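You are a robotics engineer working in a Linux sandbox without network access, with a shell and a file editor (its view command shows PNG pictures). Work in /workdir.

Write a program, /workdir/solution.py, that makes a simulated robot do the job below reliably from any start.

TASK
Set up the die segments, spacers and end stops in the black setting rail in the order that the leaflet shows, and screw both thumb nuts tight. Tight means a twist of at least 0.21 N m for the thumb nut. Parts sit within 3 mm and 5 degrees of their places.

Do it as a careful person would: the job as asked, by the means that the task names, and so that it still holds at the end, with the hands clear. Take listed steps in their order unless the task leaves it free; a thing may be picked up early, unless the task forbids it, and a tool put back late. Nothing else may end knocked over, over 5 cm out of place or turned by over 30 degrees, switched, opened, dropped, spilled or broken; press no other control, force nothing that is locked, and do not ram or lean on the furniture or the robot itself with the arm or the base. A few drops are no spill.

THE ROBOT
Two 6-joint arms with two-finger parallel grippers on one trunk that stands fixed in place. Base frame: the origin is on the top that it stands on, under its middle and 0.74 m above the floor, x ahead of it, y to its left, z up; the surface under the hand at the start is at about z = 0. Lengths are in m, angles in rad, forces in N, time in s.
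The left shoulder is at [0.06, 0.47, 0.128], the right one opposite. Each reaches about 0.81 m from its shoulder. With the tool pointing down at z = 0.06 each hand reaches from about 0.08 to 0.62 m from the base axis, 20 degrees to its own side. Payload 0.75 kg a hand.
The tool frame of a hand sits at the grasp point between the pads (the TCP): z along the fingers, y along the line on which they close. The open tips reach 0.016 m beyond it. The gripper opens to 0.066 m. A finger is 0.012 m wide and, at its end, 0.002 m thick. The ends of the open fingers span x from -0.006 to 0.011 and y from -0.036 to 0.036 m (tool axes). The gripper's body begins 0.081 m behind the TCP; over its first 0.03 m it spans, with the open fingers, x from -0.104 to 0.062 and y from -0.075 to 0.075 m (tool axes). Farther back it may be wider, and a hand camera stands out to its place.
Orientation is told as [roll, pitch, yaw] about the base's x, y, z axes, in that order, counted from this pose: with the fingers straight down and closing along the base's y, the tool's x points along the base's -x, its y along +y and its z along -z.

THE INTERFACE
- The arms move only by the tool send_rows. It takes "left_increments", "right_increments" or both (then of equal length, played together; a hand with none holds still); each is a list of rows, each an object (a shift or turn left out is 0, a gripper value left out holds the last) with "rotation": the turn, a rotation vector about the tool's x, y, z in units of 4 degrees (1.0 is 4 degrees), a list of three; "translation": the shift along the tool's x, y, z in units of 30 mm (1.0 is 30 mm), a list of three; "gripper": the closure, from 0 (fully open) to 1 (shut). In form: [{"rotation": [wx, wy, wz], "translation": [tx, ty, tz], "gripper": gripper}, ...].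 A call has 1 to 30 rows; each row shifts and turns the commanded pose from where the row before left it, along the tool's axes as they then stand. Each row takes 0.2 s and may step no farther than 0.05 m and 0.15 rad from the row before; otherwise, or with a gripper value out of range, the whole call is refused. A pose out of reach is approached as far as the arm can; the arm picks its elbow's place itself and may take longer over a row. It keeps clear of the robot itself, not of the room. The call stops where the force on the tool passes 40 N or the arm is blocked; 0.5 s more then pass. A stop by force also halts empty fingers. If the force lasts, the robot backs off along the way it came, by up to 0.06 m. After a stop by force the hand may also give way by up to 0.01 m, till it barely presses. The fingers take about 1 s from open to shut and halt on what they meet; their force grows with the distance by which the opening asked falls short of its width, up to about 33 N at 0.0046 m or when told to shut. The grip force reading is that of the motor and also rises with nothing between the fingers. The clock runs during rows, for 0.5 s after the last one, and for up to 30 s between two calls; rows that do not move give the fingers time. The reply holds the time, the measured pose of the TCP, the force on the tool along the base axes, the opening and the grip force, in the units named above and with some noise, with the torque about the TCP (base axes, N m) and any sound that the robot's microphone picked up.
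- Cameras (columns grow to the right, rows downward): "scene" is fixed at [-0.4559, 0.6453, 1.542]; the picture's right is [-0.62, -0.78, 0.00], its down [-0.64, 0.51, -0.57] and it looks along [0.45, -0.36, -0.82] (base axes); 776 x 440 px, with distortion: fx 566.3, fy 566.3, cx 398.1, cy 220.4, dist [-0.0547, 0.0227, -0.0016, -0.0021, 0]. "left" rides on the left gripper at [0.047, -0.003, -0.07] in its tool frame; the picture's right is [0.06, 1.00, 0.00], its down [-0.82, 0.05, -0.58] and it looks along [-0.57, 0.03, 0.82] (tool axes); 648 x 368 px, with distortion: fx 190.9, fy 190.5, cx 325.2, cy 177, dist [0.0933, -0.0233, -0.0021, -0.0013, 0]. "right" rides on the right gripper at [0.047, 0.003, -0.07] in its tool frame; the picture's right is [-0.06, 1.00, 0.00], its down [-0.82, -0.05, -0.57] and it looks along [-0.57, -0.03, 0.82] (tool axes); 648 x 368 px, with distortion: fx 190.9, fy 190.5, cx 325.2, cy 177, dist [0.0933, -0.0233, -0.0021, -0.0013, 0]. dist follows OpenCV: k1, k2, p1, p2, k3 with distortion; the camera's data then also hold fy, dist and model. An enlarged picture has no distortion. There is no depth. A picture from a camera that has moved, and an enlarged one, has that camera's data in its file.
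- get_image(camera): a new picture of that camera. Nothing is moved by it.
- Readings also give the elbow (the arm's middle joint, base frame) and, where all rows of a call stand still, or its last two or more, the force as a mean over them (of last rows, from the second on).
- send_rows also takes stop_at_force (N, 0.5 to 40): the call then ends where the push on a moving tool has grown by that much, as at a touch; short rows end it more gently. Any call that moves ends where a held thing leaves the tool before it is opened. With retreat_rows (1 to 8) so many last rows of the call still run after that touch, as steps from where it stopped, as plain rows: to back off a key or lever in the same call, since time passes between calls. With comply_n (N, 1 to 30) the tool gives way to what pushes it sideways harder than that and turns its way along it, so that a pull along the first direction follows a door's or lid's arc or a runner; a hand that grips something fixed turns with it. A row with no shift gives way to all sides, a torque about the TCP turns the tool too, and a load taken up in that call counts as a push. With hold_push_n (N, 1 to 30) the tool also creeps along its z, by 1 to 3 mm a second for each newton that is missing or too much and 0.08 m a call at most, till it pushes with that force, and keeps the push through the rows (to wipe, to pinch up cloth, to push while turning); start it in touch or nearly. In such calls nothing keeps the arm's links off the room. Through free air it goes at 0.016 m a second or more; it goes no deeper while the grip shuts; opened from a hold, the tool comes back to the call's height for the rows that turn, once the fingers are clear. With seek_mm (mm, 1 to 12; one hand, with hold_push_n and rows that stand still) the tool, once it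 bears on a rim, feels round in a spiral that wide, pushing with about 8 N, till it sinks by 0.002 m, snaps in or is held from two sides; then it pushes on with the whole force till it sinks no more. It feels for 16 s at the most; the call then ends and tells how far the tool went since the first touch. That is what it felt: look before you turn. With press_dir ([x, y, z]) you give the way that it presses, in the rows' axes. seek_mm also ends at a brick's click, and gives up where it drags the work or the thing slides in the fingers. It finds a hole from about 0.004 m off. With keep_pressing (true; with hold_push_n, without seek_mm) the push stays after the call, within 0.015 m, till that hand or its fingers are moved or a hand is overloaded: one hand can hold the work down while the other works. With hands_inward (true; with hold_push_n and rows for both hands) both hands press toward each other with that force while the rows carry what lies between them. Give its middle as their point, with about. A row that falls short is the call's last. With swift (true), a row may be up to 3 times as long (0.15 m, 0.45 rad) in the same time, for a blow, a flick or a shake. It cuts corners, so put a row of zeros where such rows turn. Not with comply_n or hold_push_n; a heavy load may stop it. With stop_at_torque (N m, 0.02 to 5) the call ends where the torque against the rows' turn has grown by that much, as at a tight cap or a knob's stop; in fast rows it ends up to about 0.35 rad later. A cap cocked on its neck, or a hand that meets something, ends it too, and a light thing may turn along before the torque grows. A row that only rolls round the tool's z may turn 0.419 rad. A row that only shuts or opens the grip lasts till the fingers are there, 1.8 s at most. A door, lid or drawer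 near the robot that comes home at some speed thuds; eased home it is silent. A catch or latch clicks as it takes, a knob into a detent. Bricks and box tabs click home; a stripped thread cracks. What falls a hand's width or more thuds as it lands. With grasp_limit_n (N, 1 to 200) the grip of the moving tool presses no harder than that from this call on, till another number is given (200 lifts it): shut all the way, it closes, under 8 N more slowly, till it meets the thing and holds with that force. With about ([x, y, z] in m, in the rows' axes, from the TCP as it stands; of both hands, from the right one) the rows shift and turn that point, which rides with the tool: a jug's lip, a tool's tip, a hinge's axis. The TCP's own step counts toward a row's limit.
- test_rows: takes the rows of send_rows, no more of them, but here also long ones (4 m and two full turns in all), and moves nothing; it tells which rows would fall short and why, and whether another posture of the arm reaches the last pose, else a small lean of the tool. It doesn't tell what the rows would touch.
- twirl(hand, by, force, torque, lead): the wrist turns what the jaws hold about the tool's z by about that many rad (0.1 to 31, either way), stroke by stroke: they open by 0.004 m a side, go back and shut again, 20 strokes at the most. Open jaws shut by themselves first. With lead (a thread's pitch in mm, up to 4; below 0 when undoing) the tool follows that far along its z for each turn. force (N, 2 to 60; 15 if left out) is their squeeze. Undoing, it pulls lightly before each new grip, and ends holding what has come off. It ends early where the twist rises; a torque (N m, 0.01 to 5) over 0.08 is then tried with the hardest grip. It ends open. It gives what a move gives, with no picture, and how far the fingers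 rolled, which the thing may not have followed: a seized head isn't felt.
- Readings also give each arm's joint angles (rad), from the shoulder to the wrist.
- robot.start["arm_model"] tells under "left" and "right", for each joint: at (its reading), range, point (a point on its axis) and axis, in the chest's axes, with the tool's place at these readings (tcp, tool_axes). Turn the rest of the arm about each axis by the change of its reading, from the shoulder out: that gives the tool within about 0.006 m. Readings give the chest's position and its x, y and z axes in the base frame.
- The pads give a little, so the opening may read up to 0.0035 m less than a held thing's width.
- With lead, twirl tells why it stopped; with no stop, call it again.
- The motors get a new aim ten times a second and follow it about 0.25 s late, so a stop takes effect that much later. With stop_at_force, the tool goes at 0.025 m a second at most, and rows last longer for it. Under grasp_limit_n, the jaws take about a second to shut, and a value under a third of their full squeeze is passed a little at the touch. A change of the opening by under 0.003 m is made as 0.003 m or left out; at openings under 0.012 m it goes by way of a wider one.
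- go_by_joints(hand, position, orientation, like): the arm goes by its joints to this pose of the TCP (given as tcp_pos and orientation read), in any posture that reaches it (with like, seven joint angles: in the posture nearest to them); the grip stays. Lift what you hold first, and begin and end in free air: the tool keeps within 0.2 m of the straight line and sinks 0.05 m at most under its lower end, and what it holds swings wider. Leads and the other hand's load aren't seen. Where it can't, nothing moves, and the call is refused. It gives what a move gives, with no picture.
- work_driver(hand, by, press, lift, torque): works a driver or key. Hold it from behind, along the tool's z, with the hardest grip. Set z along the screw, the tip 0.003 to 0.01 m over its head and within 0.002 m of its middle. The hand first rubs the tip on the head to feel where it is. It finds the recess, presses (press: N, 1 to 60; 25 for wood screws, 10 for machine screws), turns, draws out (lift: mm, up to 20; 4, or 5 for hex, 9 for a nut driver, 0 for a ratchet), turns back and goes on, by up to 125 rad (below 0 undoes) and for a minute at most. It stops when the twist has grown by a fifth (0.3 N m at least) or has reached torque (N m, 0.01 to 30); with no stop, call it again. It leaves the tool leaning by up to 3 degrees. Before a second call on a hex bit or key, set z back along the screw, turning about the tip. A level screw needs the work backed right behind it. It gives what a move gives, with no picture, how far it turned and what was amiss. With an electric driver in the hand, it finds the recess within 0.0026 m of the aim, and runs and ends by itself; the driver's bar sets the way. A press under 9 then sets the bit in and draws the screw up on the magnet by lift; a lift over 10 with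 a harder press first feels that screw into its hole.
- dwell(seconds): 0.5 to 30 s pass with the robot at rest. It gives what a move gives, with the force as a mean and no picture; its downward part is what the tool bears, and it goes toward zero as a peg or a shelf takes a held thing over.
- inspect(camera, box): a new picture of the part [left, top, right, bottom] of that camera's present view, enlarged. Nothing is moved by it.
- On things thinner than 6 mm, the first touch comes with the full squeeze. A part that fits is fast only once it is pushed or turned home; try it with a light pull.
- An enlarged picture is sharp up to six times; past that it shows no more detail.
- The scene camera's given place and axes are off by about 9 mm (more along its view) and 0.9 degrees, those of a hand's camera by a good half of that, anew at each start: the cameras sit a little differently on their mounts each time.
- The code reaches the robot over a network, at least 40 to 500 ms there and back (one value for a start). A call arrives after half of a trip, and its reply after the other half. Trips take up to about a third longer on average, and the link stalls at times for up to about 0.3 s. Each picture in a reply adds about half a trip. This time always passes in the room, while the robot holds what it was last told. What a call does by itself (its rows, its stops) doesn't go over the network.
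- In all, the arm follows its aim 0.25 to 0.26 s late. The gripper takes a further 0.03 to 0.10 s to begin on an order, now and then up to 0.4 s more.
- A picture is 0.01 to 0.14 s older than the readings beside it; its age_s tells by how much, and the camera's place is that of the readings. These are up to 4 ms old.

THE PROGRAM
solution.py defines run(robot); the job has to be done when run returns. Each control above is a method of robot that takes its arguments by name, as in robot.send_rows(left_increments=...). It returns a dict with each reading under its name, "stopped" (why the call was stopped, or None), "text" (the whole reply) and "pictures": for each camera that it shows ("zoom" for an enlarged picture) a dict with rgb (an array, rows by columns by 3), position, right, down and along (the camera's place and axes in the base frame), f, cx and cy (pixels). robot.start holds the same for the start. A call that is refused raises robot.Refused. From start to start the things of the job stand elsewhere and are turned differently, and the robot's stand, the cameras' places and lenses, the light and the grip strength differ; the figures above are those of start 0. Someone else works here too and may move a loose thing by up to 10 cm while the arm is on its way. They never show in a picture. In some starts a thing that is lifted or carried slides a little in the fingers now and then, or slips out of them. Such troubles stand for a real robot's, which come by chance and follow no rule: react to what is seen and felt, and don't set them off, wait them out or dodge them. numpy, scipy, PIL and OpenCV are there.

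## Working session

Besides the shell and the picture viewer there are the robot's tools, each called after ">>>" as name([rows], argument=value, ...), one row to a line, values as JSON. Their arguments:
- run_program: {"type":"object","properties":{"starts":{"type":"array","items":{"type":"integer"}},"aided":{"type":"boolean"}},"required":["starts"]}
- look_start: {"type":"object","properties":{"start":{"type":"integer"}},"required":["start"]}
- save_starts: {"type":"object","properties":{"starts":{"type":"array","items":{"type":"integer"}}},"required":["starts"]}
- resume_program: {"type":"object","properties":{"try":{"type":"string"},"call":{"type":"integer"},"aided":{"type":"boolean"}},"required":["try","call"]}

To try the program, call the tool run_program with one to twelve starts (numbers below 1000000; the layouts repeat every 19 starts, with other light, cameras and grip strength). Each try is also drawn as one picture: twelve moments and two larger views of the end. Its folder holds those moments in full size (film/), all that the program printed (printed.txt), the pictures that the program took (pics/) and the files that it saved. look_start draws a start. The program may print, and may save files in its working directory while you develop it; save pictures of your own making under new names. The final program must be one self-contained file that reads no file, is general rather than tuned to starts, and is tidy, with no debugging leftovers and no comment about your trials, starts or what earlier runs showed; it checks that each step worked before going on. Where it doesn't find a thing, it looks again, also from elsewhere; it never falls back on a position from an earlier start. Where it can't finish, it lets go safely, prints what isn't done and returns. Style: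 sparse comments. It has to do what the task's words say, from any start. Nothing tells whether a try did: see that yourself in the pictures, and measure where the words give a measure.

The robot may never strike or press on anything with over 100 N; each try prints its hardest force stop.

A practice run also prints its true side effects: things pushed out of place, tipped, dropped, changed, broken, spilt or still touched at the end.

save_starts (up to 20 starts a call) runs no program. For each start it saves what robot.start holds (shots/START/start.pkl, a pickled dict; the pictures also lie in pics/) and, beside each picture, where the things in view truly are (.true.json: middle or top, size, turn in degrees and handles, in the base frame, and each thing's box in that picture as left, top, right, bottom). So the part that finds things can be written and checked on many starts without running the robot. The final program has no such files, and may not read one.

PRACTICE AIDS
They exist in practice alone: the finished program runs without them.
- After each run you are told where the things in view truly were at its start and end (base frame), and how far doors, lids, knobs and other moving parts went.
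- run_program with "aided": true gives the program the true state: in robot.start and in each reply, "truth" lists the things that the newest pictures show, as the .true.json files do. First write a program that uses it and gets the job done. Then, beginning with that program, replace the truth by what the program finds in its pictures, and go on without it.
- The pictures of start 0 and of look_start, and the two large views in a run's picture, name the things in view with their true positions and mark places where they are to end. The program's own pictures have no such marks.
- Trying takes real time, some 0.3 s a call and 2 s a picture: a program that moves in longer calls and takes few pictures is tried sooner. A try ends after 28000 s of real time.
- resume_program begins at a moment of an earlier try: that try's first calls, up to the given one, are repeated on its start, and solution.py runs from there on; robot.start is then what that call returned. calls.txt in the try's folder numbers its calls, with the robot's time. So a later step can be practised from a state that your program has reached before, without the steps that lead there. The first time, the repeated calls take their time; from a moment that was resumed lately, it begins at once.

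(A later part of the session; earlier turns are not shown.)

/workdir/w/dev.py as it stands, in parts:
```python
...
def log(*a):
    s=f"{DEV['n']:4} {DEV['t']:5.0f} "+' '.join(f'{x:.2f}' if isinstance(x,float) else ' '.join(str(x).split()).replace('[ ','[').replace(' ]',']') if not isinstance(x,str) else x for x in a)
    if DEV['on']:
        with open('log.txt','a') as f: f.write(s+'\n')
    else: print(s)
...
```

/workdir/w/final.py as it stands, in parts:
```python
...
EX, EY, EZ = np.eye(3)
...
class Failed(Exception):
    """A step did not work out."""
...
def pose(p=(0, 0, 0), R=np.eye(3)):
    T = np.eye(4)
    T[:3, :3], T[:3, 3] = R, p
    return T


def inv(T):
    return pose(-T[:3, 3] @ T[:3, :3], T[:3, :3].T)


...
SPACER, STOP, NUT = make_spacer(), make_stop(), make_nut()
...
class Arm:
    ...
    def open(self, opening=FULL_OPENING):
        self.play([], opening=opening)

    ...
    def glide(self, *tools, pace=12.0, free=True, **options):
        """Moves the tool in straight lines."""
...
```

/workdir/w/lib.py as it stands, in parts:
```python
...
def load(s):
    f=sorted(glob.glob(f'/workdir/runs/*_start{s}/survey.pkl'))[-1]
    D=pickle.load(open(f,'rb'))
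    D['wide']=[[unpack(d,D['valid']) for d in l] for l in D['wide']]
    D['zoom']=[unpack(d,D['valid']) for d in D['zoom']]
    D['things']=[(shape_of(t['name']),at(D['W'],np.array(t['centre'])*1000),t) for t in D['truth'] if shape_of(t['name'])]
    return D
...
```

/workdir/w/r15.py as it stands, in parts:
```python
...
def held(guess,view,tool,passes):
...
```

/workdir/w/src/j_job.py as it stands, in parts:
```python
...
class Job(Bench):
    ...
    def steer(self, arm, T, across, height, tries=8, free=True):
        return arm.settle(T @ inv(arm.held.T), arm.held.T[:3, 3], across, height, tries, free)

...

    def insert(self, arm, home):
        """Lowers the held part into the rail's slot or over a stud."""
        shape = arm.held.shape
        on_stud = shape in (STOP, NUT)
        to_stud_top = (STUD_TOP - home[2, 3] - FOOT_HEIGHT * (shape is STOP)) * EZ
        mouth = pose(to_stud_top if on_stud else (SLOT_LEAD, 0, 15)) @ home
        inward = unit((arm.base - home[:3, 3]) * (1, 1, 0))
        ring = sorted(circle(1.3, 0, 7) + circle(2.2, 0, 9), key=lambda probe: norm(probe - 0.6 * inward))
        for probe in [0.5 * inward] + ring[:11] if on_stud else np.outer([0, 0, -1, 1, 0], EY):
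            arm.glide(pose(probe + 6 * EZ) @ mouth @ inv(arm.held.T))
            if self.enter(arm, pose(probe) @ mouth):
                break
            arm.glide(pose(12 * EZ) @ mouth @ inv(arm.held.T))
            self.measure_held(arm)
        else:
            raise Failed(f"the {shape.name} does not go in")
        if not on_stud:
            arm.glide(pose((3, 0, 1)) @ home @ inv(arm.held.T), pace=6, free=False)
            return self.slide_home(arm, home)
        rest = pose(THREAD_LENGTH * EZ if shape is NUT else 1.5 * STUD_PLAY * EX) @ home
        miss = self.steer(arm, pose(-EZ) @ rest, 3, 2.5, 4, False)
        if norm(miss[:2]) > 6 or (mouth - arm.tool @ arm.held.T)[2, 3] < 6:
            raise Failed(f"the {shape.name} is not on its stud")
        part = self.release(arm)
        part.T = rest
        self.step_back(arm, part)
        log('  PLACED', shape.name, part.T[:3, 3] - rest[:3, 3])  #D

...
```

```bash
cd /workdir; for r in 054_start540 055_start544 055_start547; do echo $r; grep -v -E "^[0-9]+ [0-9.]+ s (send_rows|inspect|get_image|go_by_joints)$" runs/$r/calls.txt | head -5; done; cat > w/sheet.py <<'E'
from PIL import Image, ImageDraw
import glob,re,sys,numpy as np
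run,lo,hi=sys.argv[1],int(sys.argv[2]),int(sys.argv[3])
num=lambda f:int(re.findall(r'(\d+)_zoom',f)[0])
fs=[f for f in sorted(glob.glob(f'/workdir/runs/{run}/pics/*_zoom.png'),key=num) if lo<=num(f)<=hi]
if len(sys.argv)>4:
    def orange(f):
        a=np.asarray(Image.open(f).convert('RGB').resize((81,46)),float)[10:36,25:56]
        return ((a[...,0]>90)&(a[...,1]<.55*a[...,0])&(a[...,2]<.4*a[...,0])).mean()
    fs=[f for f in fs if orange(f)>.12]
print(len(fs))
W,H=270,153
n=min(len(fs),30)
im=Image.new('RGB',(W*5,H*((n+4)//5)))
for i,f in enumerate(fs[:n]):
    a=Image.open(f).convert('RGB').rotate(180); a.thumbnail((W,H))
    ImageDraw.Draw(a).text((2,2),str(num(f)),fill=(255,0,255))
    im.paste(a,((i%5)*W,(i//5)*H))
im.save('/workdir/w/sheet.png')
E
python3 w/sheet.py 054_start540 560 800 o
```

```text
054_start540
687 1187.9 s test_rows
055_start544
055_start547
12
```

View /workdir/w/sheet.png

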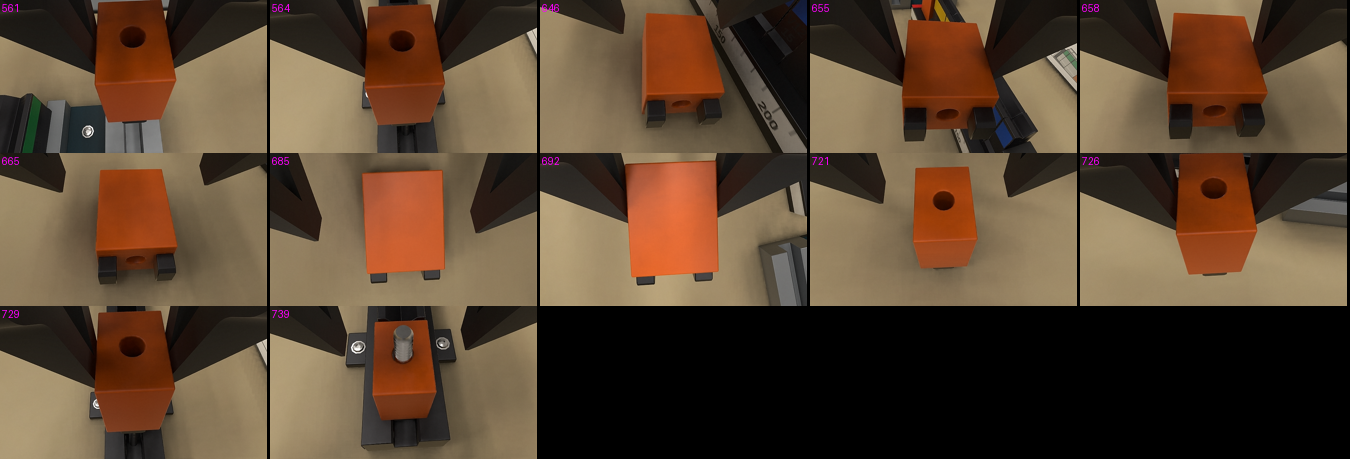

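```bash
cd /workdir && ls runs/054_start540/pics | grep png | sort -n | awk -F_ '$1>545 && $1<650' | tr '\n' ' '; echo; cat runs/054_start540/pics/564_zoom.json | head -c 600; echo; awk '$1>500 && $1<580' runs/054_start540/calls.txt | awk '{printf "%s:%.1f:%s ", $1, $2, substr($4,1,4)} END {print ""}'; python3 w/sheet.py 055_start544 560 900 o
```

```text
546_zoom.png 549_right.png 552_zoom.png 561_zoom.png 564_zoom.png 586_right.png 587_zoom.png 589_right.png 590_zoom.png 593_right.png 594_zoom.png 597_left.png 598_zoom.png 600_left.png 601_zoom.png 603_left.png 604_zoom.png 608_right.png 609_zoom.png 611_right.png 614_zoom.png 617_right.png 618_zoom.png 620_right.png 621_zoom.png 624_right.png 625_zoom.png 630_left.png 631_zoom.png 633_left.png 634_zoom.png 636_left.png 637_zoom.png 640_right.png 641_zoom.png 643_right.png 646_zoom.png 
{"position": [0.3536, -0.2292, 0.2194], "right": [-0.9994, 0.0234, -0.0255], "down": [0.0053, 0.8311, 0.5563], "along": [0.0342, 0.5557, -0.8307], "f": 527.9, "cx": 325.4, "cy": 272.5, "age_s": 0.107}
501:856.6:get_ 502:858.0:send 503:859.4:send 504:859.8:insp 505:860.9:send 506:862.8:send 507:863.8:send 508:864.8:send 509:865.9:send 510:866.9:send 511:868.5:send 512:870.7:send 513:871.1:insp 514:878.1:send 515:879.1:send 516:879.4:insp 517:880.7:send 518:881.8:send 519:882.7:send 520:883.7:send 521:884.8:send 522:885.8:send 523:887.4:send 524:889.0:send 525:890.6:send 526:892.2:send 527:894.5:send 528:896.3:send 529:897.7:send 530:899.1:send 531:901.3:send 532:904.1:send 533:909.7:send 534:911.1:send 535:913.1:send 536:915.3:send 537:915.6:get_ 538:916.0:insp 539:920.7:send 540:920.9:get_ 541:921.4:insp 542:928.5:send 543:931.0:send 544:931.3:get_ 545:931.8:insp 546:938.8:send 547:943.1:send 548:943.4:get_ 549:943.9:insp 550:946.7:send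 551:947.0:get_ 552:947.5:insp 553:949.8:send 554:950.1:get_ 555:950.6:insp 556:956.0:send 557:959.8:send 558:960.1:get_ 559:960.6:insp 560:966.2:send 561:966.5:get_ 562:967.9:send 563:969.6:send 564:969.9:insp 565:972.1:send 566:974.3:send 567:974.7:get_ 568:975.1:insp 569:979.8:send 570:980.1:get_ 571:980.5:insp 572:987.6:send 573:990.2:send 574:990.5:get_ 575:991.0:insp 576:1002.0:send 577:1003.2:send 578:1007.4:send 579:1007.6:get_ 
10
```

View /workdir/w/sheet.png

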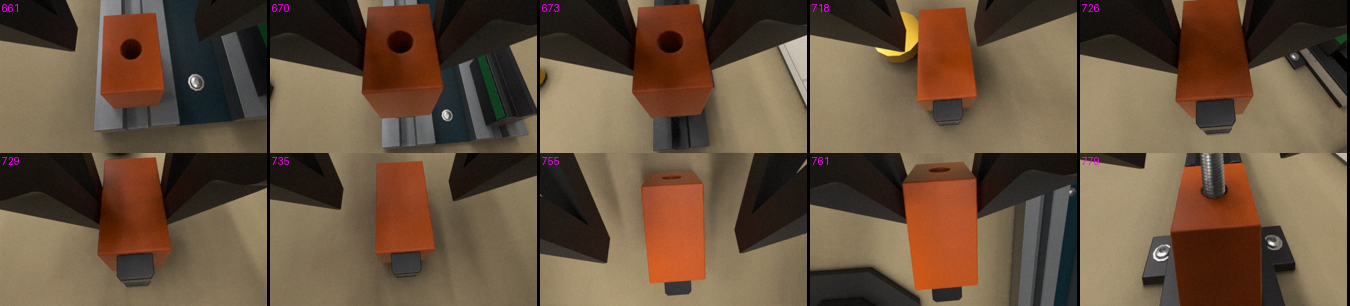

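```bash
cd /workdir && cat > solution.py <<'E'
def run(robot):
    s=robot.start
    print({k:v for k,v in s.items() if k.startswith('right')})
    r=robot.get_image(camera='right')
    print([(t['name'],t.get('centre'),t) for t in r['truth'] if 'stop' in t['name']][-1])
    robot.inspect(camera='right',box=[200,100,450,368])
    robot.inspect(camera='scene',box=[380,110,520,190])
E
awk '$1>615 && $1<650' runs/055_start544/calls.txt | awk '{printf "%s:%.1f:%s ", $1, $2, substr($4,1,4)} END {print ""}'
```

```text
616:924.6:send 617:925.4:send 618:926.2:send 619:927.0:send 620:928.4:send 621:930.4:send 622:930.5:insp 623:934.3:send 624:935.1:send 625:935.2:insp 626:936.2:send 627:937.0:send 628:937.8:send 629:939.2:send 630:940.6:send 631:942.6:send 632:943.8:send 633:945.0:send 634:946.2:send 635:948.0:send 636:950.5:send 637:956.0:send 638:957.5:send 639:959.2:send 640:961.1:send 641:961.2:get_ 642:961.3:insp 643:965.5:send 644:965.5:get_ 645:965.7:insp 646:972.5:send 647:974.9:send 648:975.0:get_ 649:975.1:insp 
```

>>> resume_program(try="054_start540", call=526, aided=true)

```text
start 540: the program ran to its end; ended at 894 s after 3 calls; force stops 0; side effects: ds stop1 is still touched; picture: runs/056_start540/film.png
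truly, at the start (base frame, m): end stop middle [0.317, 0.412, 0.047], turned -90.0 degrees; long yellow die segment middle [0.26, -0.085, 0.031], turned -109.0 degrees; short yellow die segment middle [0.317, 0.349, 0.044], turned -90.0 degrees; middle yellow die segment middle [0.314, 0.495, 0.031], turned 139.0 degrees; spacer block middle [0.356, 0.295, 0.028], turned 3.0 degrees; middle blue die segment middle [0.241, -0.284, 0.031], turned -6.0 degrees; long blue die segment middle [0.252, 0.286, 0.031], turned 12.0 degrees; short blue die segment middle [0.402, 0.371, 0.044], turned -90.0 degrees; spacer block middle [0.235, -0.215, 0.022], turned 151.0 degrees; short green die segment middle [0.318, -0.408, 0.044], turned -90.0 degrees; middle green die segment middle [0.171, -0.158, 0.031], turned -122.0 degrees; long green die segment middle [0.471, -0.038, 0.031], turned -147.0 degrees; end stop middle [0.318, -0.472, 0.047], turned -90.0 degrees; thumb nut middle [0.118, 0.111, 0.009], turned -54.0 degrees; thumb nut middle [0.201, -0.359, 0.009], turned 28.0 degrees; longest yellow die segment middle [0.402, 0.302, 0.044], turned -90.0 degrees
truly, at the end (base frame, m): end stop middle [0.36, 0.13, 0.047], turned -90.0 degrees; long yellow die segment middle [0.36, 0.091, 0.044], turned 90.0 degrees; short yellow die segment middle [0.36, 0.064, 0.044], turned -90.0 degrees; middle yellow die segment middle [0.36, 0.044, 0.044], turned 90.0 degrees; spacer block middle [0.36, 0.021, 0.035], turned 90.0 degrees; middle blue die segment middle [0.36, -0.003, 0.044], turned -90.0 degrees; long blue die segment middle [0.36, -0.036, 0.044], turned 89.0 degrees; short blue die segment middle [0.36, -0.064, 0.044], turned 90.0 degrees; spacer block middle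 [0.36, -0.081, 0.035], turned -90.0 degrees; short green die segment middle [0.36, -0.099, 0.044], turned 90.0 degrees; middle green die segment middle [0.36, -0.119, 0.044], turned -90.0 degrees; long green die segment middle [0.36, -0.151, 0.044], turned -90.0 degrees; end stop middle [0.359, -0.19, 0.106], turned 90.0 degrees; thumb nut middle [0.36, 0.13, 0.083], turned -74.0 degrees; thumb nut middle [0.201, -0.359, 0.009], turned 28.0 degrees; longest blue die segment middle [0.403, -0.337, 0.044], turned -90.0 degrees
{'right_tcp_pos': [0.3596, -0.1835, 0.1263], 'right_orientation': [-0.023, 0.014, 1.605], 'right_wrist_force': [3.6, 1.7, 2.2], 'right_moment': [0.03, 0.03, -0.01], 'right_gripper_width': 0.0256, 'right_gripper_force': 30.7, 'right_joint angles': [0.775, 0.223, 0.0, 1.623, -0.028, 1.29, -0.824], 'right_elbow': [0.1491, -0.3831, 0.407], "right joints allow a turn about the tool's z of": [3.84, -2.094]}
('end stop', [0.359, -0.19, 0.106], {'name': 'end stop', 'centre': [0.359, -0.19, 0.106], 'size': [0.036, 0.026, 0.054], 'yaw': 90.0, 'tilt': 0, 'foot_top_z': [0.079, 0.133]})
```

```bash
cd /workdir && grep -n "STUD_TOP\b.*=\|FOOT_HEIGHT.*=" w/final_053.py | head -3; grep -n "def make_stop" -A14 w/final_053.py; grep -n "    def settle" -A32 w/final_053.py; grep -n "    def glide" -A32 w/final_053.py
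```

```text
233:STUD_X, STUD_TOP, FOOT_HEIGHT = 159.8, 92.0, 8.0
1736:            fit.T = fit.T @ pose((STOP.bounds[1, 2] + FOOT_HEIGHT) * EZ, turn(x=np.pi))
257:def make_stop():
258-    stop = Shape("end stop", "orange")
259-    stop.marked = lambda points, normals: points[:, 2] < FOOT_HEIGHT - 0.5
260-    block, foot = mirrored([(12.9, FOOT_HEIGHT), (12.9, 53.9)]), mirrored(TANG + [(6.2, FOOT_HEIGHT)])
261-    for profile, x0, x1 in ((block, -18, 18), (foot, -16.9, -9.1), (foot, 9.1, 16.9)):
262-        stop.bar(profile, x0, x1).outline(profile, x0, x1)
263-    for z in (FOOT_HEIGHT, 53.9):
264-        stop.loop(circle(4.8, z))
265-    return stop
266-
267-
268-def make_nut():
269-    nut = Shape("thumb nut", "yellow")
270-    for radius, z, count in ((14.85, 18, 24), (14.85, 6, 24), (4.3, 18, 12), (9, 0, 16), (4.3, 0, 12)):
271-        nut.loop(circle(radius, z, count))
1105:    def settle(self, tool, point, across, height, tries=8, free=True):
1106-        """Corrects until a point that rides with the tool is where the pose puts it; gives the miss."""
1107-        for attempt in range(tries + 1):
1108-            now = self.tool
1109-            miss = at(tool, point) - at(now, point)
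1110-            near = max(norm(miss[:2]) / across, abs(miss[2]) / height) < 1 + 0.1 * attempt
1111-            if attempt == tries or near and norm(rotvec(tool @ inv(now))) < 1.2 * DEG:
1112-                return miss
1113-            self.glide(tool, free=free)
1114-
1115-    def photo(self, target=None, radius=50.0):
1116-        """A picture of the hand's camera, enlarged round the target if there is one."""
1117-        if target is None:
1118-            view = View(self.call("get_image", camera=self.side)["pictures"][self.side])
1119-            self.table = view.table_colour(self.table)
1120-        else:
1121-            lens = self.lens
1122-            local = at(inv(self.cal.camera(self.q)), target + radius * sphere(30))
1123-            flat = np.clip(local[:, :2] / np.maximum(local[:, 2:], 10), (-1.5, -1), (1.5, 1))
1124-            flat *= 1 + np.polyval([lens["dist"][1], lens["dist"][0], 0], (flat ** 2).sum(1))[:, None]
1125-            uv, size = flat * lens["f"] + (lens["cx"], lens["cy"]), np.array(lens["rgb"].shape[1::-1])
1126-            low = np.clip(uv.min(0), 0, size - 40)
1127-            box = [int(v) for v in (*low, *np.clip(uv.max(0), low + 40, size))]
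1128-            view = View(self.call("inspect", camera=self.side, box=box)["pictures"]["zoom"])
1129-        view.q = unchain(inv(self.shoulder) @ view.read @ inv(self.cal.mount0))
1130-        view.table = self.table
1131-        self.register(view)
1132-        return view
1133-
1134-    def register(self, view):
1135-        view.T = self.cal.camera(view.q)
1136-        view.screens = [Body(make_fingers(round(self.opening)), self.cal.tool(view.q), 1.0),
1137-                        Body(UPPER_LINK, self.cal.base @ chain(view.q)[0]), *self.other.bodies()]
1090:    def glide(self, *tools, pace=12.0, free=True, **options):
1091-        """Moves the tool in straight lines."""
1092-        path = []
1093-        for start, end in zip((self.tool, *tools), tools):
1094-            step = apart(end, start)
1095-            count = int(max(norm(step[:3]) / pace, norm(step[3:]) / 0.08)) + 1
1096-            path += [self.cal.joints(nudge(start, step * (i + 1) / count, start[:3, 3])) for i in range(count)]
1097-        self.follow(path, int(len(path) > 1), free, **options)
1098-
1099-    def wipe(self, way):
1100-        """Sinks until the fingertips press lightly, and slides them along the way."""
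1101-        self.glide(*[self.tool] * 5, pose(way) @ self.tool, pace=3, free=False,
1102-                   hold_push_n=4, press_dir=(-self.command[2, :3]).tolist())
1103-        self.command, self.adrift = self.read, True
1104-
1105-    def settle(self, tool, point, across, height, tries=8, free=True):
1106-        """Corrects until a point that rides with the tool is where the pose puts it; gives the miss."""
1107-        for attempt in range(tries + 1):
1108-            now = self.tool
1109-            miss = at(tool, point) - at(now, point)
1110-            near = max(norm(miss[:2]) / across, abs(miss[2]) / height) < 1 + 0.1 * attempt
1111-            if attempt == tries or near and norm(rotvec(tool @ inv(now))) < 1.2 * DEG:
1112-                return miss
1113-            self.glide(tool, free=free)
1114-
1115-    def photo(self, target=None, radius=50.0):
1116-        """A picture of the hand's camera, enlarged round the target if there is one."""
1117-        if target is None:
1118-            view = View(self.call("get_image", camera=self.side)["pictures"][self.side])
1119-            self.table = view.table_colour(self.table)
1120-        else:
1121-            lens = self.lens
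1122-            local = at(inv(self.cal.camera(self.q)), target + radius * sphere(30))
```

>>> resume_program(try="054_start540", call=530, aided=true)

```text
start 540: the program ran to its end; ended at 901 s after 3 calls; force stops 0; side effects: ds stop1 is still touched; picture: runs/057_start540/film.png
truly, at the start (base frame, m): end stop middle [0.317, 0.412, 0.047], turned -90.0 degrees; long yellow die segment middle [0.26, -0.085, 0.031], turned -109.0 degrees; short yellow die segment middle [0.317, 0.349, 0.044], turned -90.0 degrees; middle yellow die segment middle [0.314, 0.495, 0.031], turned 139.0 degrees; spacer block middle [0.356, 0.295, 0.028], turned 3.0 degrees; middle blue die segment middle [0.241, -0.284, 0.031], turned -6.0 degrees; long blue die segment middle [0.252, 0.286, 0.031], turned 12.0 degrees; short blue die segment middle [0.402, 0.371, 0.044], turned -90.0 degrees; spacer block middle [0.235, -0.215, 0.022], turned 151.0 degrees; short green die segment middle [0.318, -0.408, 0.044], turned -90.0 degrees; middle green die segment middle [0.171, -0.158, 0.031], turned -122.0 degrees; long green die segment middle [0.471, -0.038, 0.031], turned -147.0 degrees; end stop middle [0.318, -0.472, 0.047], turned -90.0 degrees; thumb nut middle [0.118, 0.111, 0.009], turned -54.0 degrees; thumb nut middle [0.201, -0.359, 0.009], turned 28.0 degrees; longest yellow die segment middle [0.402, 0.302, 0.044], turned -90.0 degrees
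truly, at the end (base frame, m): end stop middle [0.36, 0.13, 0.047], turned -90.0 degrees; long yellow die segment middle [0.36, 0.091, 0.044], turned 90.0 degrees; short yellow die segment middle [0.36, 0.064, 0.044], turned -90.0 degrees; middle yellow die segment middle [0.36, 0.044, 0.044], turned 90.0 degrees; spacer block middle [0.36, 0.021, 0.035], turned 90.0 degrees; middle blue die segment middle [0.36, -0.003, 0.044], turned -90.0 degrees; long blue die segment middle [0.36, -0.036, 0.044], turned 90.0 degrees; short blue die segment middle [0.36, -0.063, 0.044], turned 90.0 degrees; short green die segment middle [0.36, -0.098, 0.044], turned 90.0 degrees; middle green die segment middle [0.36, -0.118, 0.044], turned -90.0 degrees; long green die segment middle [0.36, -0.151, 0.044], turned -90.0 degrees; end stop middle [0.361, -0.189, 0.087], turned 88.0 degrees; thumb nut middle [0.36, 0.13, 0.083], turned -74.0 degrees; thumb nut middle [0.201, -0.359, 0.009], turned 28.0 degrees; longest blue die segment middle [0.403, -0.337, 0.044], turned -90.0 degrees; leaflet middle [0.614, -0.066, 0.133], turned -90.0 degrees
{'right_tcp_pos': [0.3612, -0.1786, 0.0833], 'right_orientation': [-0.042, -0.01, 1.59], 'right_wrist_force': [-6.9, -3.4, 21.8], 'right_moment': [-0.05, 0.24, -0.02], 'right_gripper_width': 0.0256, 'right_gripper_force': 30.7, 'right_joint angles': [0.778, 0.265, 0.0, 1.714, -0.024, 1.124, -0.803], 'right_elbow': [0.1571, -0.3741, 0.402], "right joints allow a turn about the tool's z of": [3.84, -2.269]}
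('end stop', [0.361, -0.189, 0.087], {'name': 'end stop', 'centre': [0.361, -0.189, 0.087], 'size': [0.036, 0.026, 0.054], 'yaw': 88.0, 'tilt': 1, 'foot_top_z': [0.06, 0.114]})
```

>>> resume_program(try="055_start544", call=634, aided=true)

```text
start 544: the program ran to its end; ended at 947 s after 3 calls; force stops 0; side effects: ds stop1 is still touched; picture: runs/058_start544/film.png
truly, at the start (base frame, m): end stop middle [0.317, 0.412, 0.047], turned -90.0 degrees; long yellow die segment middle [0.379, 0.508, 0.031], turned 148.0 degrees; short yellow die segment middle [0.317, 0.349, 0.044], turned -90.0 degrees; middle yellow die segment middle [0.272, -0.025, 0.031], turned -137.0 degrees; spacer block middle [0.237, 0.36, 0.022], turned -120.0 degrees; middle blue die segment middle [0.429, -0.063, 0.031], turned 93.0 degrees; long blue die segment middle [0.263, 0.089, 0.012], turned 90.0 degrees; short blue die segment middle [0.402, 0.371, 0.044], turned -90.0 degrees; spacer block middle [0.263, -0.172, 0.01], turned 73.0 degrees; short green die segment middle [0.318, -0.408, 0.044], turned -90.0 degrees; middle green die segment middle [0.267, -0.226, 0.031], turned 45.0 degrees; long green die segment middle [0.183, -0.014, 0.031], turned 127.0 degrees; end stop middle [0.318, -0.472, 0.047], turned -90.0 degrees; thumb nut middle [0.192, -0.139, 0.009], turned -111.0 degrees; thumb nut middle [0.261, -0.127, 0.009], turned -24.0 degrees; longest yellow die segment middle [0.402, 0.302, 0.044], turned -90.0 degrees
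truly, at the end (base frame, m): end stop middle [0.36, 0.13, 0.047], turned -90.0 degrees; long yellow die segment middle [0.36, 0.092, 0.044], turned 90.0 degrees; short yellow die segment middle [0.36, 0.064, 0.044], turned -90.0 degrees; middle yellow die segment middle [0.36, 0.044, 0.044], turned 90.0 degrees; spacer block middle [0.36, 0.021, 0.035], turned 90.0 degrees; middle blue die segment middle [0.36, -0.001, 0.044], turned 90.0 degrees; long blue die segment middle [0.36, -0.036, 0.044], turned 90.0 degrees; short blue die segment middle [0.36, -0.063, 0.044], turned -90.0 degrees; spacer block middle [0.36, -0.081, 0.035], turned -90.0 degrees; short green die segment middle [0.36, -0.098, 0.044], turned -90.0 degrees; middle green die segment middle [0.36, -0.119, 0.044], turned 90.0 degrees; long green die segment middle [0.36, -0.151, 0.044], turned -90.0 degrees; end stop middle [0.36, -0.191, 0.095], turned -89.0 degrees; thumb nut middle [0.192, -0.139, 0.009], turned -111.0 degrees; thumb nut middle [0.36, 0.13, 0.083], turned -101.0 degrees; longest blue die segment middle [0.403, -0.337, 0.044], turned -90.0 degrees
{'right_tcp_pos': [0.3599, -0.1811, 0.0843], 'right_orientation': [-0.007, -0.047, 1.567], 'right_wrist_force': [-7.7, -4.5, 23.0], 'right_moment': [-0.29, 0.1, 0.11], 'right_gripper_width': 0.0253, 'right_gripper_force': 31.9, 'right_joint angles': [0.752, 0.257, 0.0, 1.723, 0.031, 1.124, -0.827], 'right_elbow': [0.158, -0.3789, 0.4031], "right joints allow a turn about the tool's z of": [3.84, -2.094]}
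('end stop', [0.36, -0.191, 0.095], {'name': 'end stop', 'centre': [0.36, -0.191, 0.095], 'size': [0.036, 0.026, 0.054], 'yaw': -89.0, 'tilt': 8, 'foot_top_z': [0.065, 0.125]})
```

```bash
cd /workdir && python3 - <<'E'
import glob,re
n=0
for f in sorted(glob.glob('runs/04[0-9]*/log.txt')):
    L=open(f).read().splitlines()
    for i,l in enumerate(L):
        if 'PLACED end stop' in l or 'not on its stud' in l:
            j=i-1; S=[]
            while ' dip ' not in L[j] and j>i-12:
                if 'settle' in L[j]: S.append(re.findall(r'\[[^\]]*\]',L[j]))
                j-=1
            S=S[::-1]; n+=1
            fz=max(abs(float(s[-1].strip('[]').split()[2])) for s in S)
            if fz>12 or 'not on' in l:
                print(f.split('/')[1],l.split()[0],' '.join(s[0]+s[-1] for s in S)); print('     ',L[i+1][12:110] if 'refit' in L[i+1] else L[i+2][12:110])
print(n)
E
```

```text
043_start301 85 [1.9 0.9 -58.][0.9 -2. 2.9] [0.8 1.1 -1.][-0.9 0.7 14.5]
      ILL thumb nut [-159.8 0. 74.] from [-30.9 -118.3 8.8] up [0. 0. 1.]
044_start313 684 [0.7 0.1 -60.9][3.7 4.2 1.8] [1.2 -0.6 -1.][1.6 2.8 12.7]
      ILL thumb nut [159.8 0. 74.] from [260.4 -240.8 9.] up [0. -0. 1.]
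044_start314 162 [2.6 0.1 -52.8][-12.5 17.5 4.2] [2.5 1.6 1.][-0.1 4.1 23.5]
      ILL end stop [-159.8 0. 20.] from [-162.3 -1.3 48.8] up [0. 0. 1.]
044_start314 208 [2.7 -0.1 -57.5][0.7 1.3 2.2] [3.6 0.7 -0.4][-1.7 7.9 13.8] [3.6 0.7 -0.4][-10. 17.3 5.8] [3.6 0.7 -0.3][-11. 16.3 5.6]
      ILL end stop [-159.8 0. 20.] from [-163.4 -1.1 48.9] up [0. 0. 1.]
044_start314 236 [4.5 1.9 -58.8][-1. -0.9 2.1] [5.2 1.1 -1.8][-0.4 2.7 18.7] [5.1 1. -1.8][-13.2 18.9 9.4] [5.2 1. -1.9][-12.9 19.1 9.3] [5.1 1. -1.9][-12.1 18.8 9.9]
      ILL end stop [-159.8 0. 20.] from [-162.7 -0.9 49.3] up [0. 0. 1.]
044_start314 305 [2.9 1.7 -61.][0.3 0.7 1.8] [4.4 1. -2.][-1.5 7.3 20.1] [4.5 0.9 -2.1][-11.4 18.9 12.4] [4.4 1. -2.][-4.4 11.4 17.5] [4.4 1. -2.][-2.7 9.4 21.4]
      ILL end stop [-159.8 0. 20.] from [-162.9 -1. 49.2] up [-0. 0. 1.]
044_start314 378 [4.4 2.4 -55.6][1.3 -0.3 2.8] [3.8 1.4 0.4][-3.2 4.6 22.7] [4. 1.2 0.4][-11.8 14.4 14.1] [3.9 1.1 0.4][-11. 16.7 12.4] [3.9 0.9 0.4][-11.9 18.2 13.5]
      ILL end stop [-159.8 0. 20.] from [-162.7 -1.1 49.2] up [0. 0. 1.]
044_start314 406 [0.4 0.5 -59.9][0.7 -4.1 2.4] [-0.9 -0.5 -4.2][-0.1 4.3 13.2] [-1. -0.5 -4.2][-3.9 5.8 10.2] [-1. -0.5 -4.1][-6.5 8.3 9.1] [-1. -0.5 -4.1][-1.1 3.9 13.2]
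      ILL thumb nut [-159.8 0. 74.] from [-156.6 67.3 7.3] up [-0. -0. 1.]
044_start314 1638 [1.7 0.8 -6.8][-1.5 0.5 11.9] [1.8 0.7 -6.2][-3.1 6.8 15.] [1.9 0.8 -6.][-5.1 9.2 11.9] [1.9 0.8 -5.8][-4.1 7.1 13.3] [1.7 1.1 -5.6][-2.5 4.9 13.5]
         identify thumb nut [-159.6 -132.3 10.5] up [0. 0. 1.] sup 0.67 paint 1.86 merit 12397 rival 0.4
044_start315 536 [2. -0.1 -59.1][0.8 1.6 2.3] [1.1 -0.6 -1.4][0.4 3.2 12.4]
      ILL thumb nut [159.8 0. 74.] from [79.6 -145.6 9.3] up [0. -0. 1.]
046_start319 83 [1.6 0.8 -59.7][2. -2.4 2.9] [1.5 1.2 -0.9][-1.1 1.2 13.1]
      ILL thumb nut [-159.8 0. 74.] from [9.2 77.1 8.5] up [-0. 0. 1.]
52
```

```bash
cd /workdir && cp w/final_053.py solution.py && python3 - <<'E'
import glob,json,re
out=[]
for f in sorted(glob.glob('runs/055_start547/pics/*_right.json'),key=lambda f:int(re.findall(r'(\d+)_right',f)[0])):
    d=json.load(open(f)); n=int(re.findall(r'(\d+)_right',f)[0])
    if n>120: out.append(f"{n}:{[round(x*1000) for x in d['position']]}")
print(' '.join(out))
E
```

```text
356:[332, -529, 206] 387:[274, 21, 179] 448:[324, -388, 199] 482:[314, -452, 197] 509:[446, -481, 194] 535:[224, -165, 198] 571:[230, -148, 235] 574:[290, -197, 272] 577:[320, -429, 201] 608:[200, -97, 234] 612:[79, -256, 194] 615:[284, -303, 203] 626:[231, -152, 228] 629:[292, -200, 266] 632:[204, -99, 210] 661:[94, -151, 195] 761:[233, -151, 224] 764:[292, -199, 270]
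```

```bash
cd /workdir && python3 w/sheet.py 055_start547 572 665; awk '$1>530 && $1<585' runs/055_start547/calls.txt | awk '{printf "%s:%.1f:%s ", $1, $2, substr($4,1,4)} END {print ""}'
```

```text
17
531:840.8:send 532:842.1:send 533:842.3:insp 534:843.3:send 535:845.0:send 536:845.9:send 537:847.3:send 538:849.4:send 539:849.6:insp 540:853.5:send 541:854.4:send 542:854.6:insp 543:855.7:send 544:856.6:send 545:857.5:send 546:858.4:send 547:859.2:send 548:860.7:send 549:862.2:send 550:863.9:send 551:865.6:send 552:867.4:send 553:870.1:send 554:875.2:send 555:880.8:send 556:882.3:send 557:885.4:send 558:886.6:go_b 559:888.3:send 560:888.5:get_ 561:888.8:insp 562:893.6:send 563:893.8:get_ 564:894.1:insp 565:898.2:send 566:898.4:get_ 567:898.7:insp 568:906.2:send 569:910.2:send 570:910.4:get_ 571:910.7:insp 572:913.1:send 573:913.3:get_ 574:913.6:insp 575:918.5:send 576:922.6:send 577:922.8:get_ 578:923.1:insp 579:925.4:send 580:925.5:get_ 581:925.9:insp 582:930.4:send 583:930.6:get_ 584:932.2:send 
```

View /workdir/w/sheet.png

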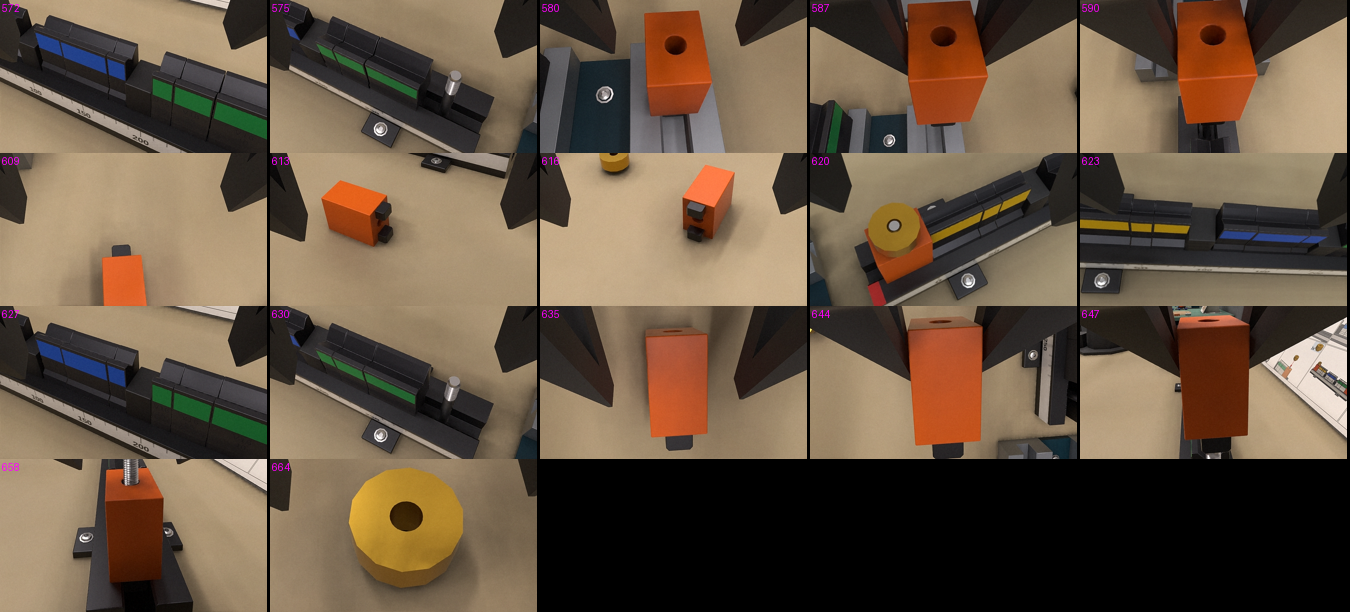

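```bash
cd /workdir && sed -n 1,24p w/dev.py | cut -c1-220; sed -n 60,120p w/dev.py | cut -c1-240; ls w/extra.py; ls runs/046_start321 | grep -v -E '^(v|o|f)[0-9]' | tr '\n' ' '; grep -n "^class Friction" -A42 w/final_053.py; grep -n "    def follow" -A42 w/final_053.py
```

```text
# ================================================================ development only
import pickle, time, traceback, os
np.set_printoptions(suppress=True,linewidth=200,precision=1,legacy='1.25')
DEV=dict(n=0,t=0.,f=None,t0=time.time(),on=False)
def log(*a):
    s=f"{DEV['n']:4} {DEV['t']:5.0f} "+' '.join(f'{x:.2f}' if isinstance(x,float) else ' '.join(str(x).split()).replace('[ ','[').replace(' ]',']') if not isinstance(x,str) else x for x in a)
    if DEV['on']:
        with open('log.txt','a') as f: f.write(s+'\n')
    else: print(s)
class _P(pickle.Pickler):
    def persistent_id(s,o):
        if isinstance(o,Shape):
            if o.name=='fingers': return ('f',float(np.round(2*(o.corners[0][0,1]+.15),3)))
            return ('s',_shapes().index(o))
        if o is DEV.get('robot',s): return ('r',)
        if isinstance(o,type) and globals().get(o.__name__) is o and o.__module__==Shape.__module__: return ('c',o.__name__)
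class _U(pickle.Unpickler):
    def persistent_load(s,p):
        return {'f':lambda:make_fingers(p[1]),'s':lambda:_shapes()[p[1]],'r':lambda:DEV.get('robot'),'c':lambda:globals()[p[1]]}[p[0]]()
def _shapes(): return PARTS+[RAIL.shape,RACKS[0].shape,RACKS[1].shape,LEAFLET,POST,PEDESTAL,STRANGER,UPPER_LINK,LOWER_LINK,PALM,FIXTURE]
def dump(o,f):
    with open(f,'wb') as h: _P(h).dump(o)
def checkpoint(job):
    DEV['steps']=DEV.get('steps',0)+1
    if DEV['steps']>STEPS: raise Failed('steps')
    dump(job,f"c{DEV['n']:04}.pk"); log('CHECKPOINT real',int(time.time()-DEV['t0']),'cpu',int(time.process_time()))
def run(robot):
    DEV.update(robot=robot,on=True); cv2.setNumThreads(1)
    try:
        if RESUME:
            job=undump(RESUME); DEV['n']=int(RESUME[-7:-3])
            for a in job.arms:
                a.note(robot.start)
                if norm(apart(a.read,a.command)[:3])>25 or norm(apart(a.read,a.command)[3:])>.1: a.command=a.read
        else:
            job=Job(robot); succeeds(job.explore,3)
        succeeds(job.work,1); succeeds(job.wind_up,3)
        log('END', [place.shape.name for place in job.unfinished()])
    except Exception:
        log(traceback.format_exc())
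    print('\n'*3000)
c0053.pk c0078.pk c0101.pk c0168.pk c0199.pk c0213.pk c0228.pk c0253.pk c0278.pk c0308.pk c0320.pk c0350.pk c0381.pk c0407.pk c0424.pk c0448.pk c0475.pk c0502.pk c0527.pk c0552.pk c0567.pk c0592.pk c0614.pk c0675.pk c0690.pk calls.log calls.txt film film.png log.txt pics printed.txt solution.py 919:class Friction:
920-    """Learns by how much each joint's command has to lead it, either way."""
921-
922-    def __init__(self):
923-        self.trim = np.zeros((6, 2))
924-        self.doubt = np.tile(np.diag([0.004 ** 2, 0.003 ** 2]), (6, 1, 1))
925-
926-    def lead(self, q, way):
927-        load = max(5.1 * np.sin(q[1] + 0.2) + 3.5 * np.sin(q[1] + q[2]), 0)
928-        middle = np.array([0, 0.002 - 0.0018 * load, 0, 0, 0, 0]) + self.trim[:, 0]
929-        half = np.array([0.0025, 0.006 + 0.0018 * load, 0.01, 0.004, 0.004, 0.003]) + self.trim[:, 1]
930-        return middle + way * np.maximum(half, 0.001)
931-
932-    def forget(self, middle, half=0.0):
933-        self.doubt = self.doubt + np.diag([middle ** 2, half ** 2])
934-
935-    def learn(self, way, shortfall):
936-        for j in np.flatnonzero(np.abs(way) > 0.9):
937-            terms = np.array([1, way[j]])
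938-            gain = self.doubt[j] @ terms / (terms @ self.doubt[j] @ terms + 0.0025 ** 2)
939-            self.trim[j] = np.clip(self.trim[j] + gain * shortfall[j], (-0.035, -0.012), (0.035, 0.015))
940-            self.doubt[j] -= np.outer(gain, terms @ self.doubt[j])
941-
942-
943-class Arm:
944-    def __init__(self, robot, side):
945-        self.robot, self.side = robot, side
946-        self.sign = 1 if side == "left" else -1
947-        start = robot.start
948-        self.shoulder = pose(1000 * np.add(start["chest position"], start["arm_model"][side]["point"][1]))
949-        self.other = self.park = self.held = None
950-        self.friction = Friction()
951-        self.note(start)
952-        self.command, self.adrift = self.read, False
953-        self.lens, self.table = start["pictures"][side], np.full(3, 128.0)
954-        self.cal = Calibration(self.shoulder, inv(self.read) @ View(self.lens).read)
955-
956-    def note(self, reply):
957-        side = self.side
958-        if side + "_tcp_pos" in reply:
959-            self.read = pose(1000 * np.array(reply[side + "_tcp_pos"]), turn(*reply[side + "_orientation"]) @ DOWN)
960-            self.q = unchain(inv(self.shoulder) @ self.read)
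961-            self.posture, self.opening = reply[side + "_joint angles"], 1000 * reply[side + "_gripper_width"]
1069:    def follow(self, path, rest=0, free=True, **options):
1070-        """Moves along joint goals, leading each joint by its friction."""
1071-        commands, last = [], self.q
1072-        for q in path:
1073-            way = np.clip((q - last) / 0.0015, -1, 1)
1074-            commands.append(q + self.friction.lead(q, way))
1075-            last = q
1076-        travelled = min(np.abs(last - self.q).max(), 1)
1077-        self.friction.forget(0.0007 + 0.003 * travelled, 0.0005 + 0.002 * travelled)
1078-        self.play(commands, rest, **options)
1079-        if free:
1080-            self.friction.learn(way, last - self.q)
1081-
1082-    def swing(self, goal, detour=(0, 0, 0)):
1083-        if self.held:
1084-            self.follow(arc(self.q, goal, 28, detour), 1)
1085-        else:
1086-            if self.adrift:
1087-                self.anchor()
1088-            self.follow(arc(self.q, goal, 40, detour), 1, opening=FULL_OPENING)
1089-
1090-    def glide(self, *tools, pace=12.0, free=True, **options):
1091-        """Moves the tool in straight lines."""
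1092-        path = []
1093-        for start, end in zip((self.tool, *tools), tools):
1094-            step = apart(end, start)
1095-            count = int(max(norm(step[:3]) / pace, norm(step[3:]) / 0.08)) + 1
1096-            path += [self.cal.joints(nudge(start, step * (i + 1) / count, start[:3, 3])) for i in range(count)]
1097-        self.follow(path, int(len(path) > 1), free, **options)
1098-
1099-    def wipe(self, way):
1100-        """Sinks until the fingertips press lightly, and slides them along the way."""
1101-        self.glide(*[self.tool] * 5, pose(way) @ self.tool, pace=3, free=False,
1102-                   hold_push_n=4, press_dir=(-self.command[2, :3]).tolist())
1103-        self.command, self.adrift = self.read, True
1104-
1105-    def settle(self, tool, point, across, height, tries=8, free=True):
1106-        """Corrects until a point that rides with the tool is where the pose puts it; gives the miss."""
1107-        for attempt in range(tries + 1):
1108-            now = self.tool
1109-            miss = at(tool, point) - at(now, point)
1110-            near = max(norm(miss[:2]) / across, abs(miss[2]) / height) < 1 + 0.1 * attempt
1111-            if attempt == tries or near and norm(rotvec(tool @ inv(now))) < 1.2 * DEG:ls: cannot access 'w/extra.py': No such file or directory
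```

```bash
cd /workdir && cp -r w/src w/src_053 && python3 - <<'E'
p='w/src/j_job.py'
s=open(p).read()
old='''    def insert(self, arm, home):
'''
new='''    def pass_die(self, arm, rest):
        """Eases an end stop down its stud past the top of the die beside it, moving over if it catches."""
        for away in (0.5, 1.5, 2.5, 3.5):
            for height in (53, 40, 31):
                T = pose((away, 0, height)) @ rest
                arm.glide(T @ inv(arm.held.T), pace=4, free=False)
                log('    pass', away, height, (arm.tool @ arm.held.T - rest)[:3, 3], arm.force)  #D
                if (arm.tool @ arm.held.T - T)[2, 3] > 4:
                    break
            else:
                return
        raise Failed("the end stop catches on its way down the stud")

    def insert(self, arm, home):
'''
assert s.count(old)==1
s=s.replace(old,new)
old='''        miss = self.steer(arm, pose(-EZ) @ rest, 3, 2.5, 4, False)
'''
new='''        if shape is STOP:
            self.pass_die(arm, rest)
'''+old
assert s.count(old)==1
open(p,'w').write(s.replace(old,new))
E
cat > w/extra.py <<'E'
_lay=lay_out
def lay_out(order):
    P=_lay(order); P[-3].bias=0.7; P[-3].room=1.1; return P
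E
w/mk.sh 60
```

```text
(no output)
```

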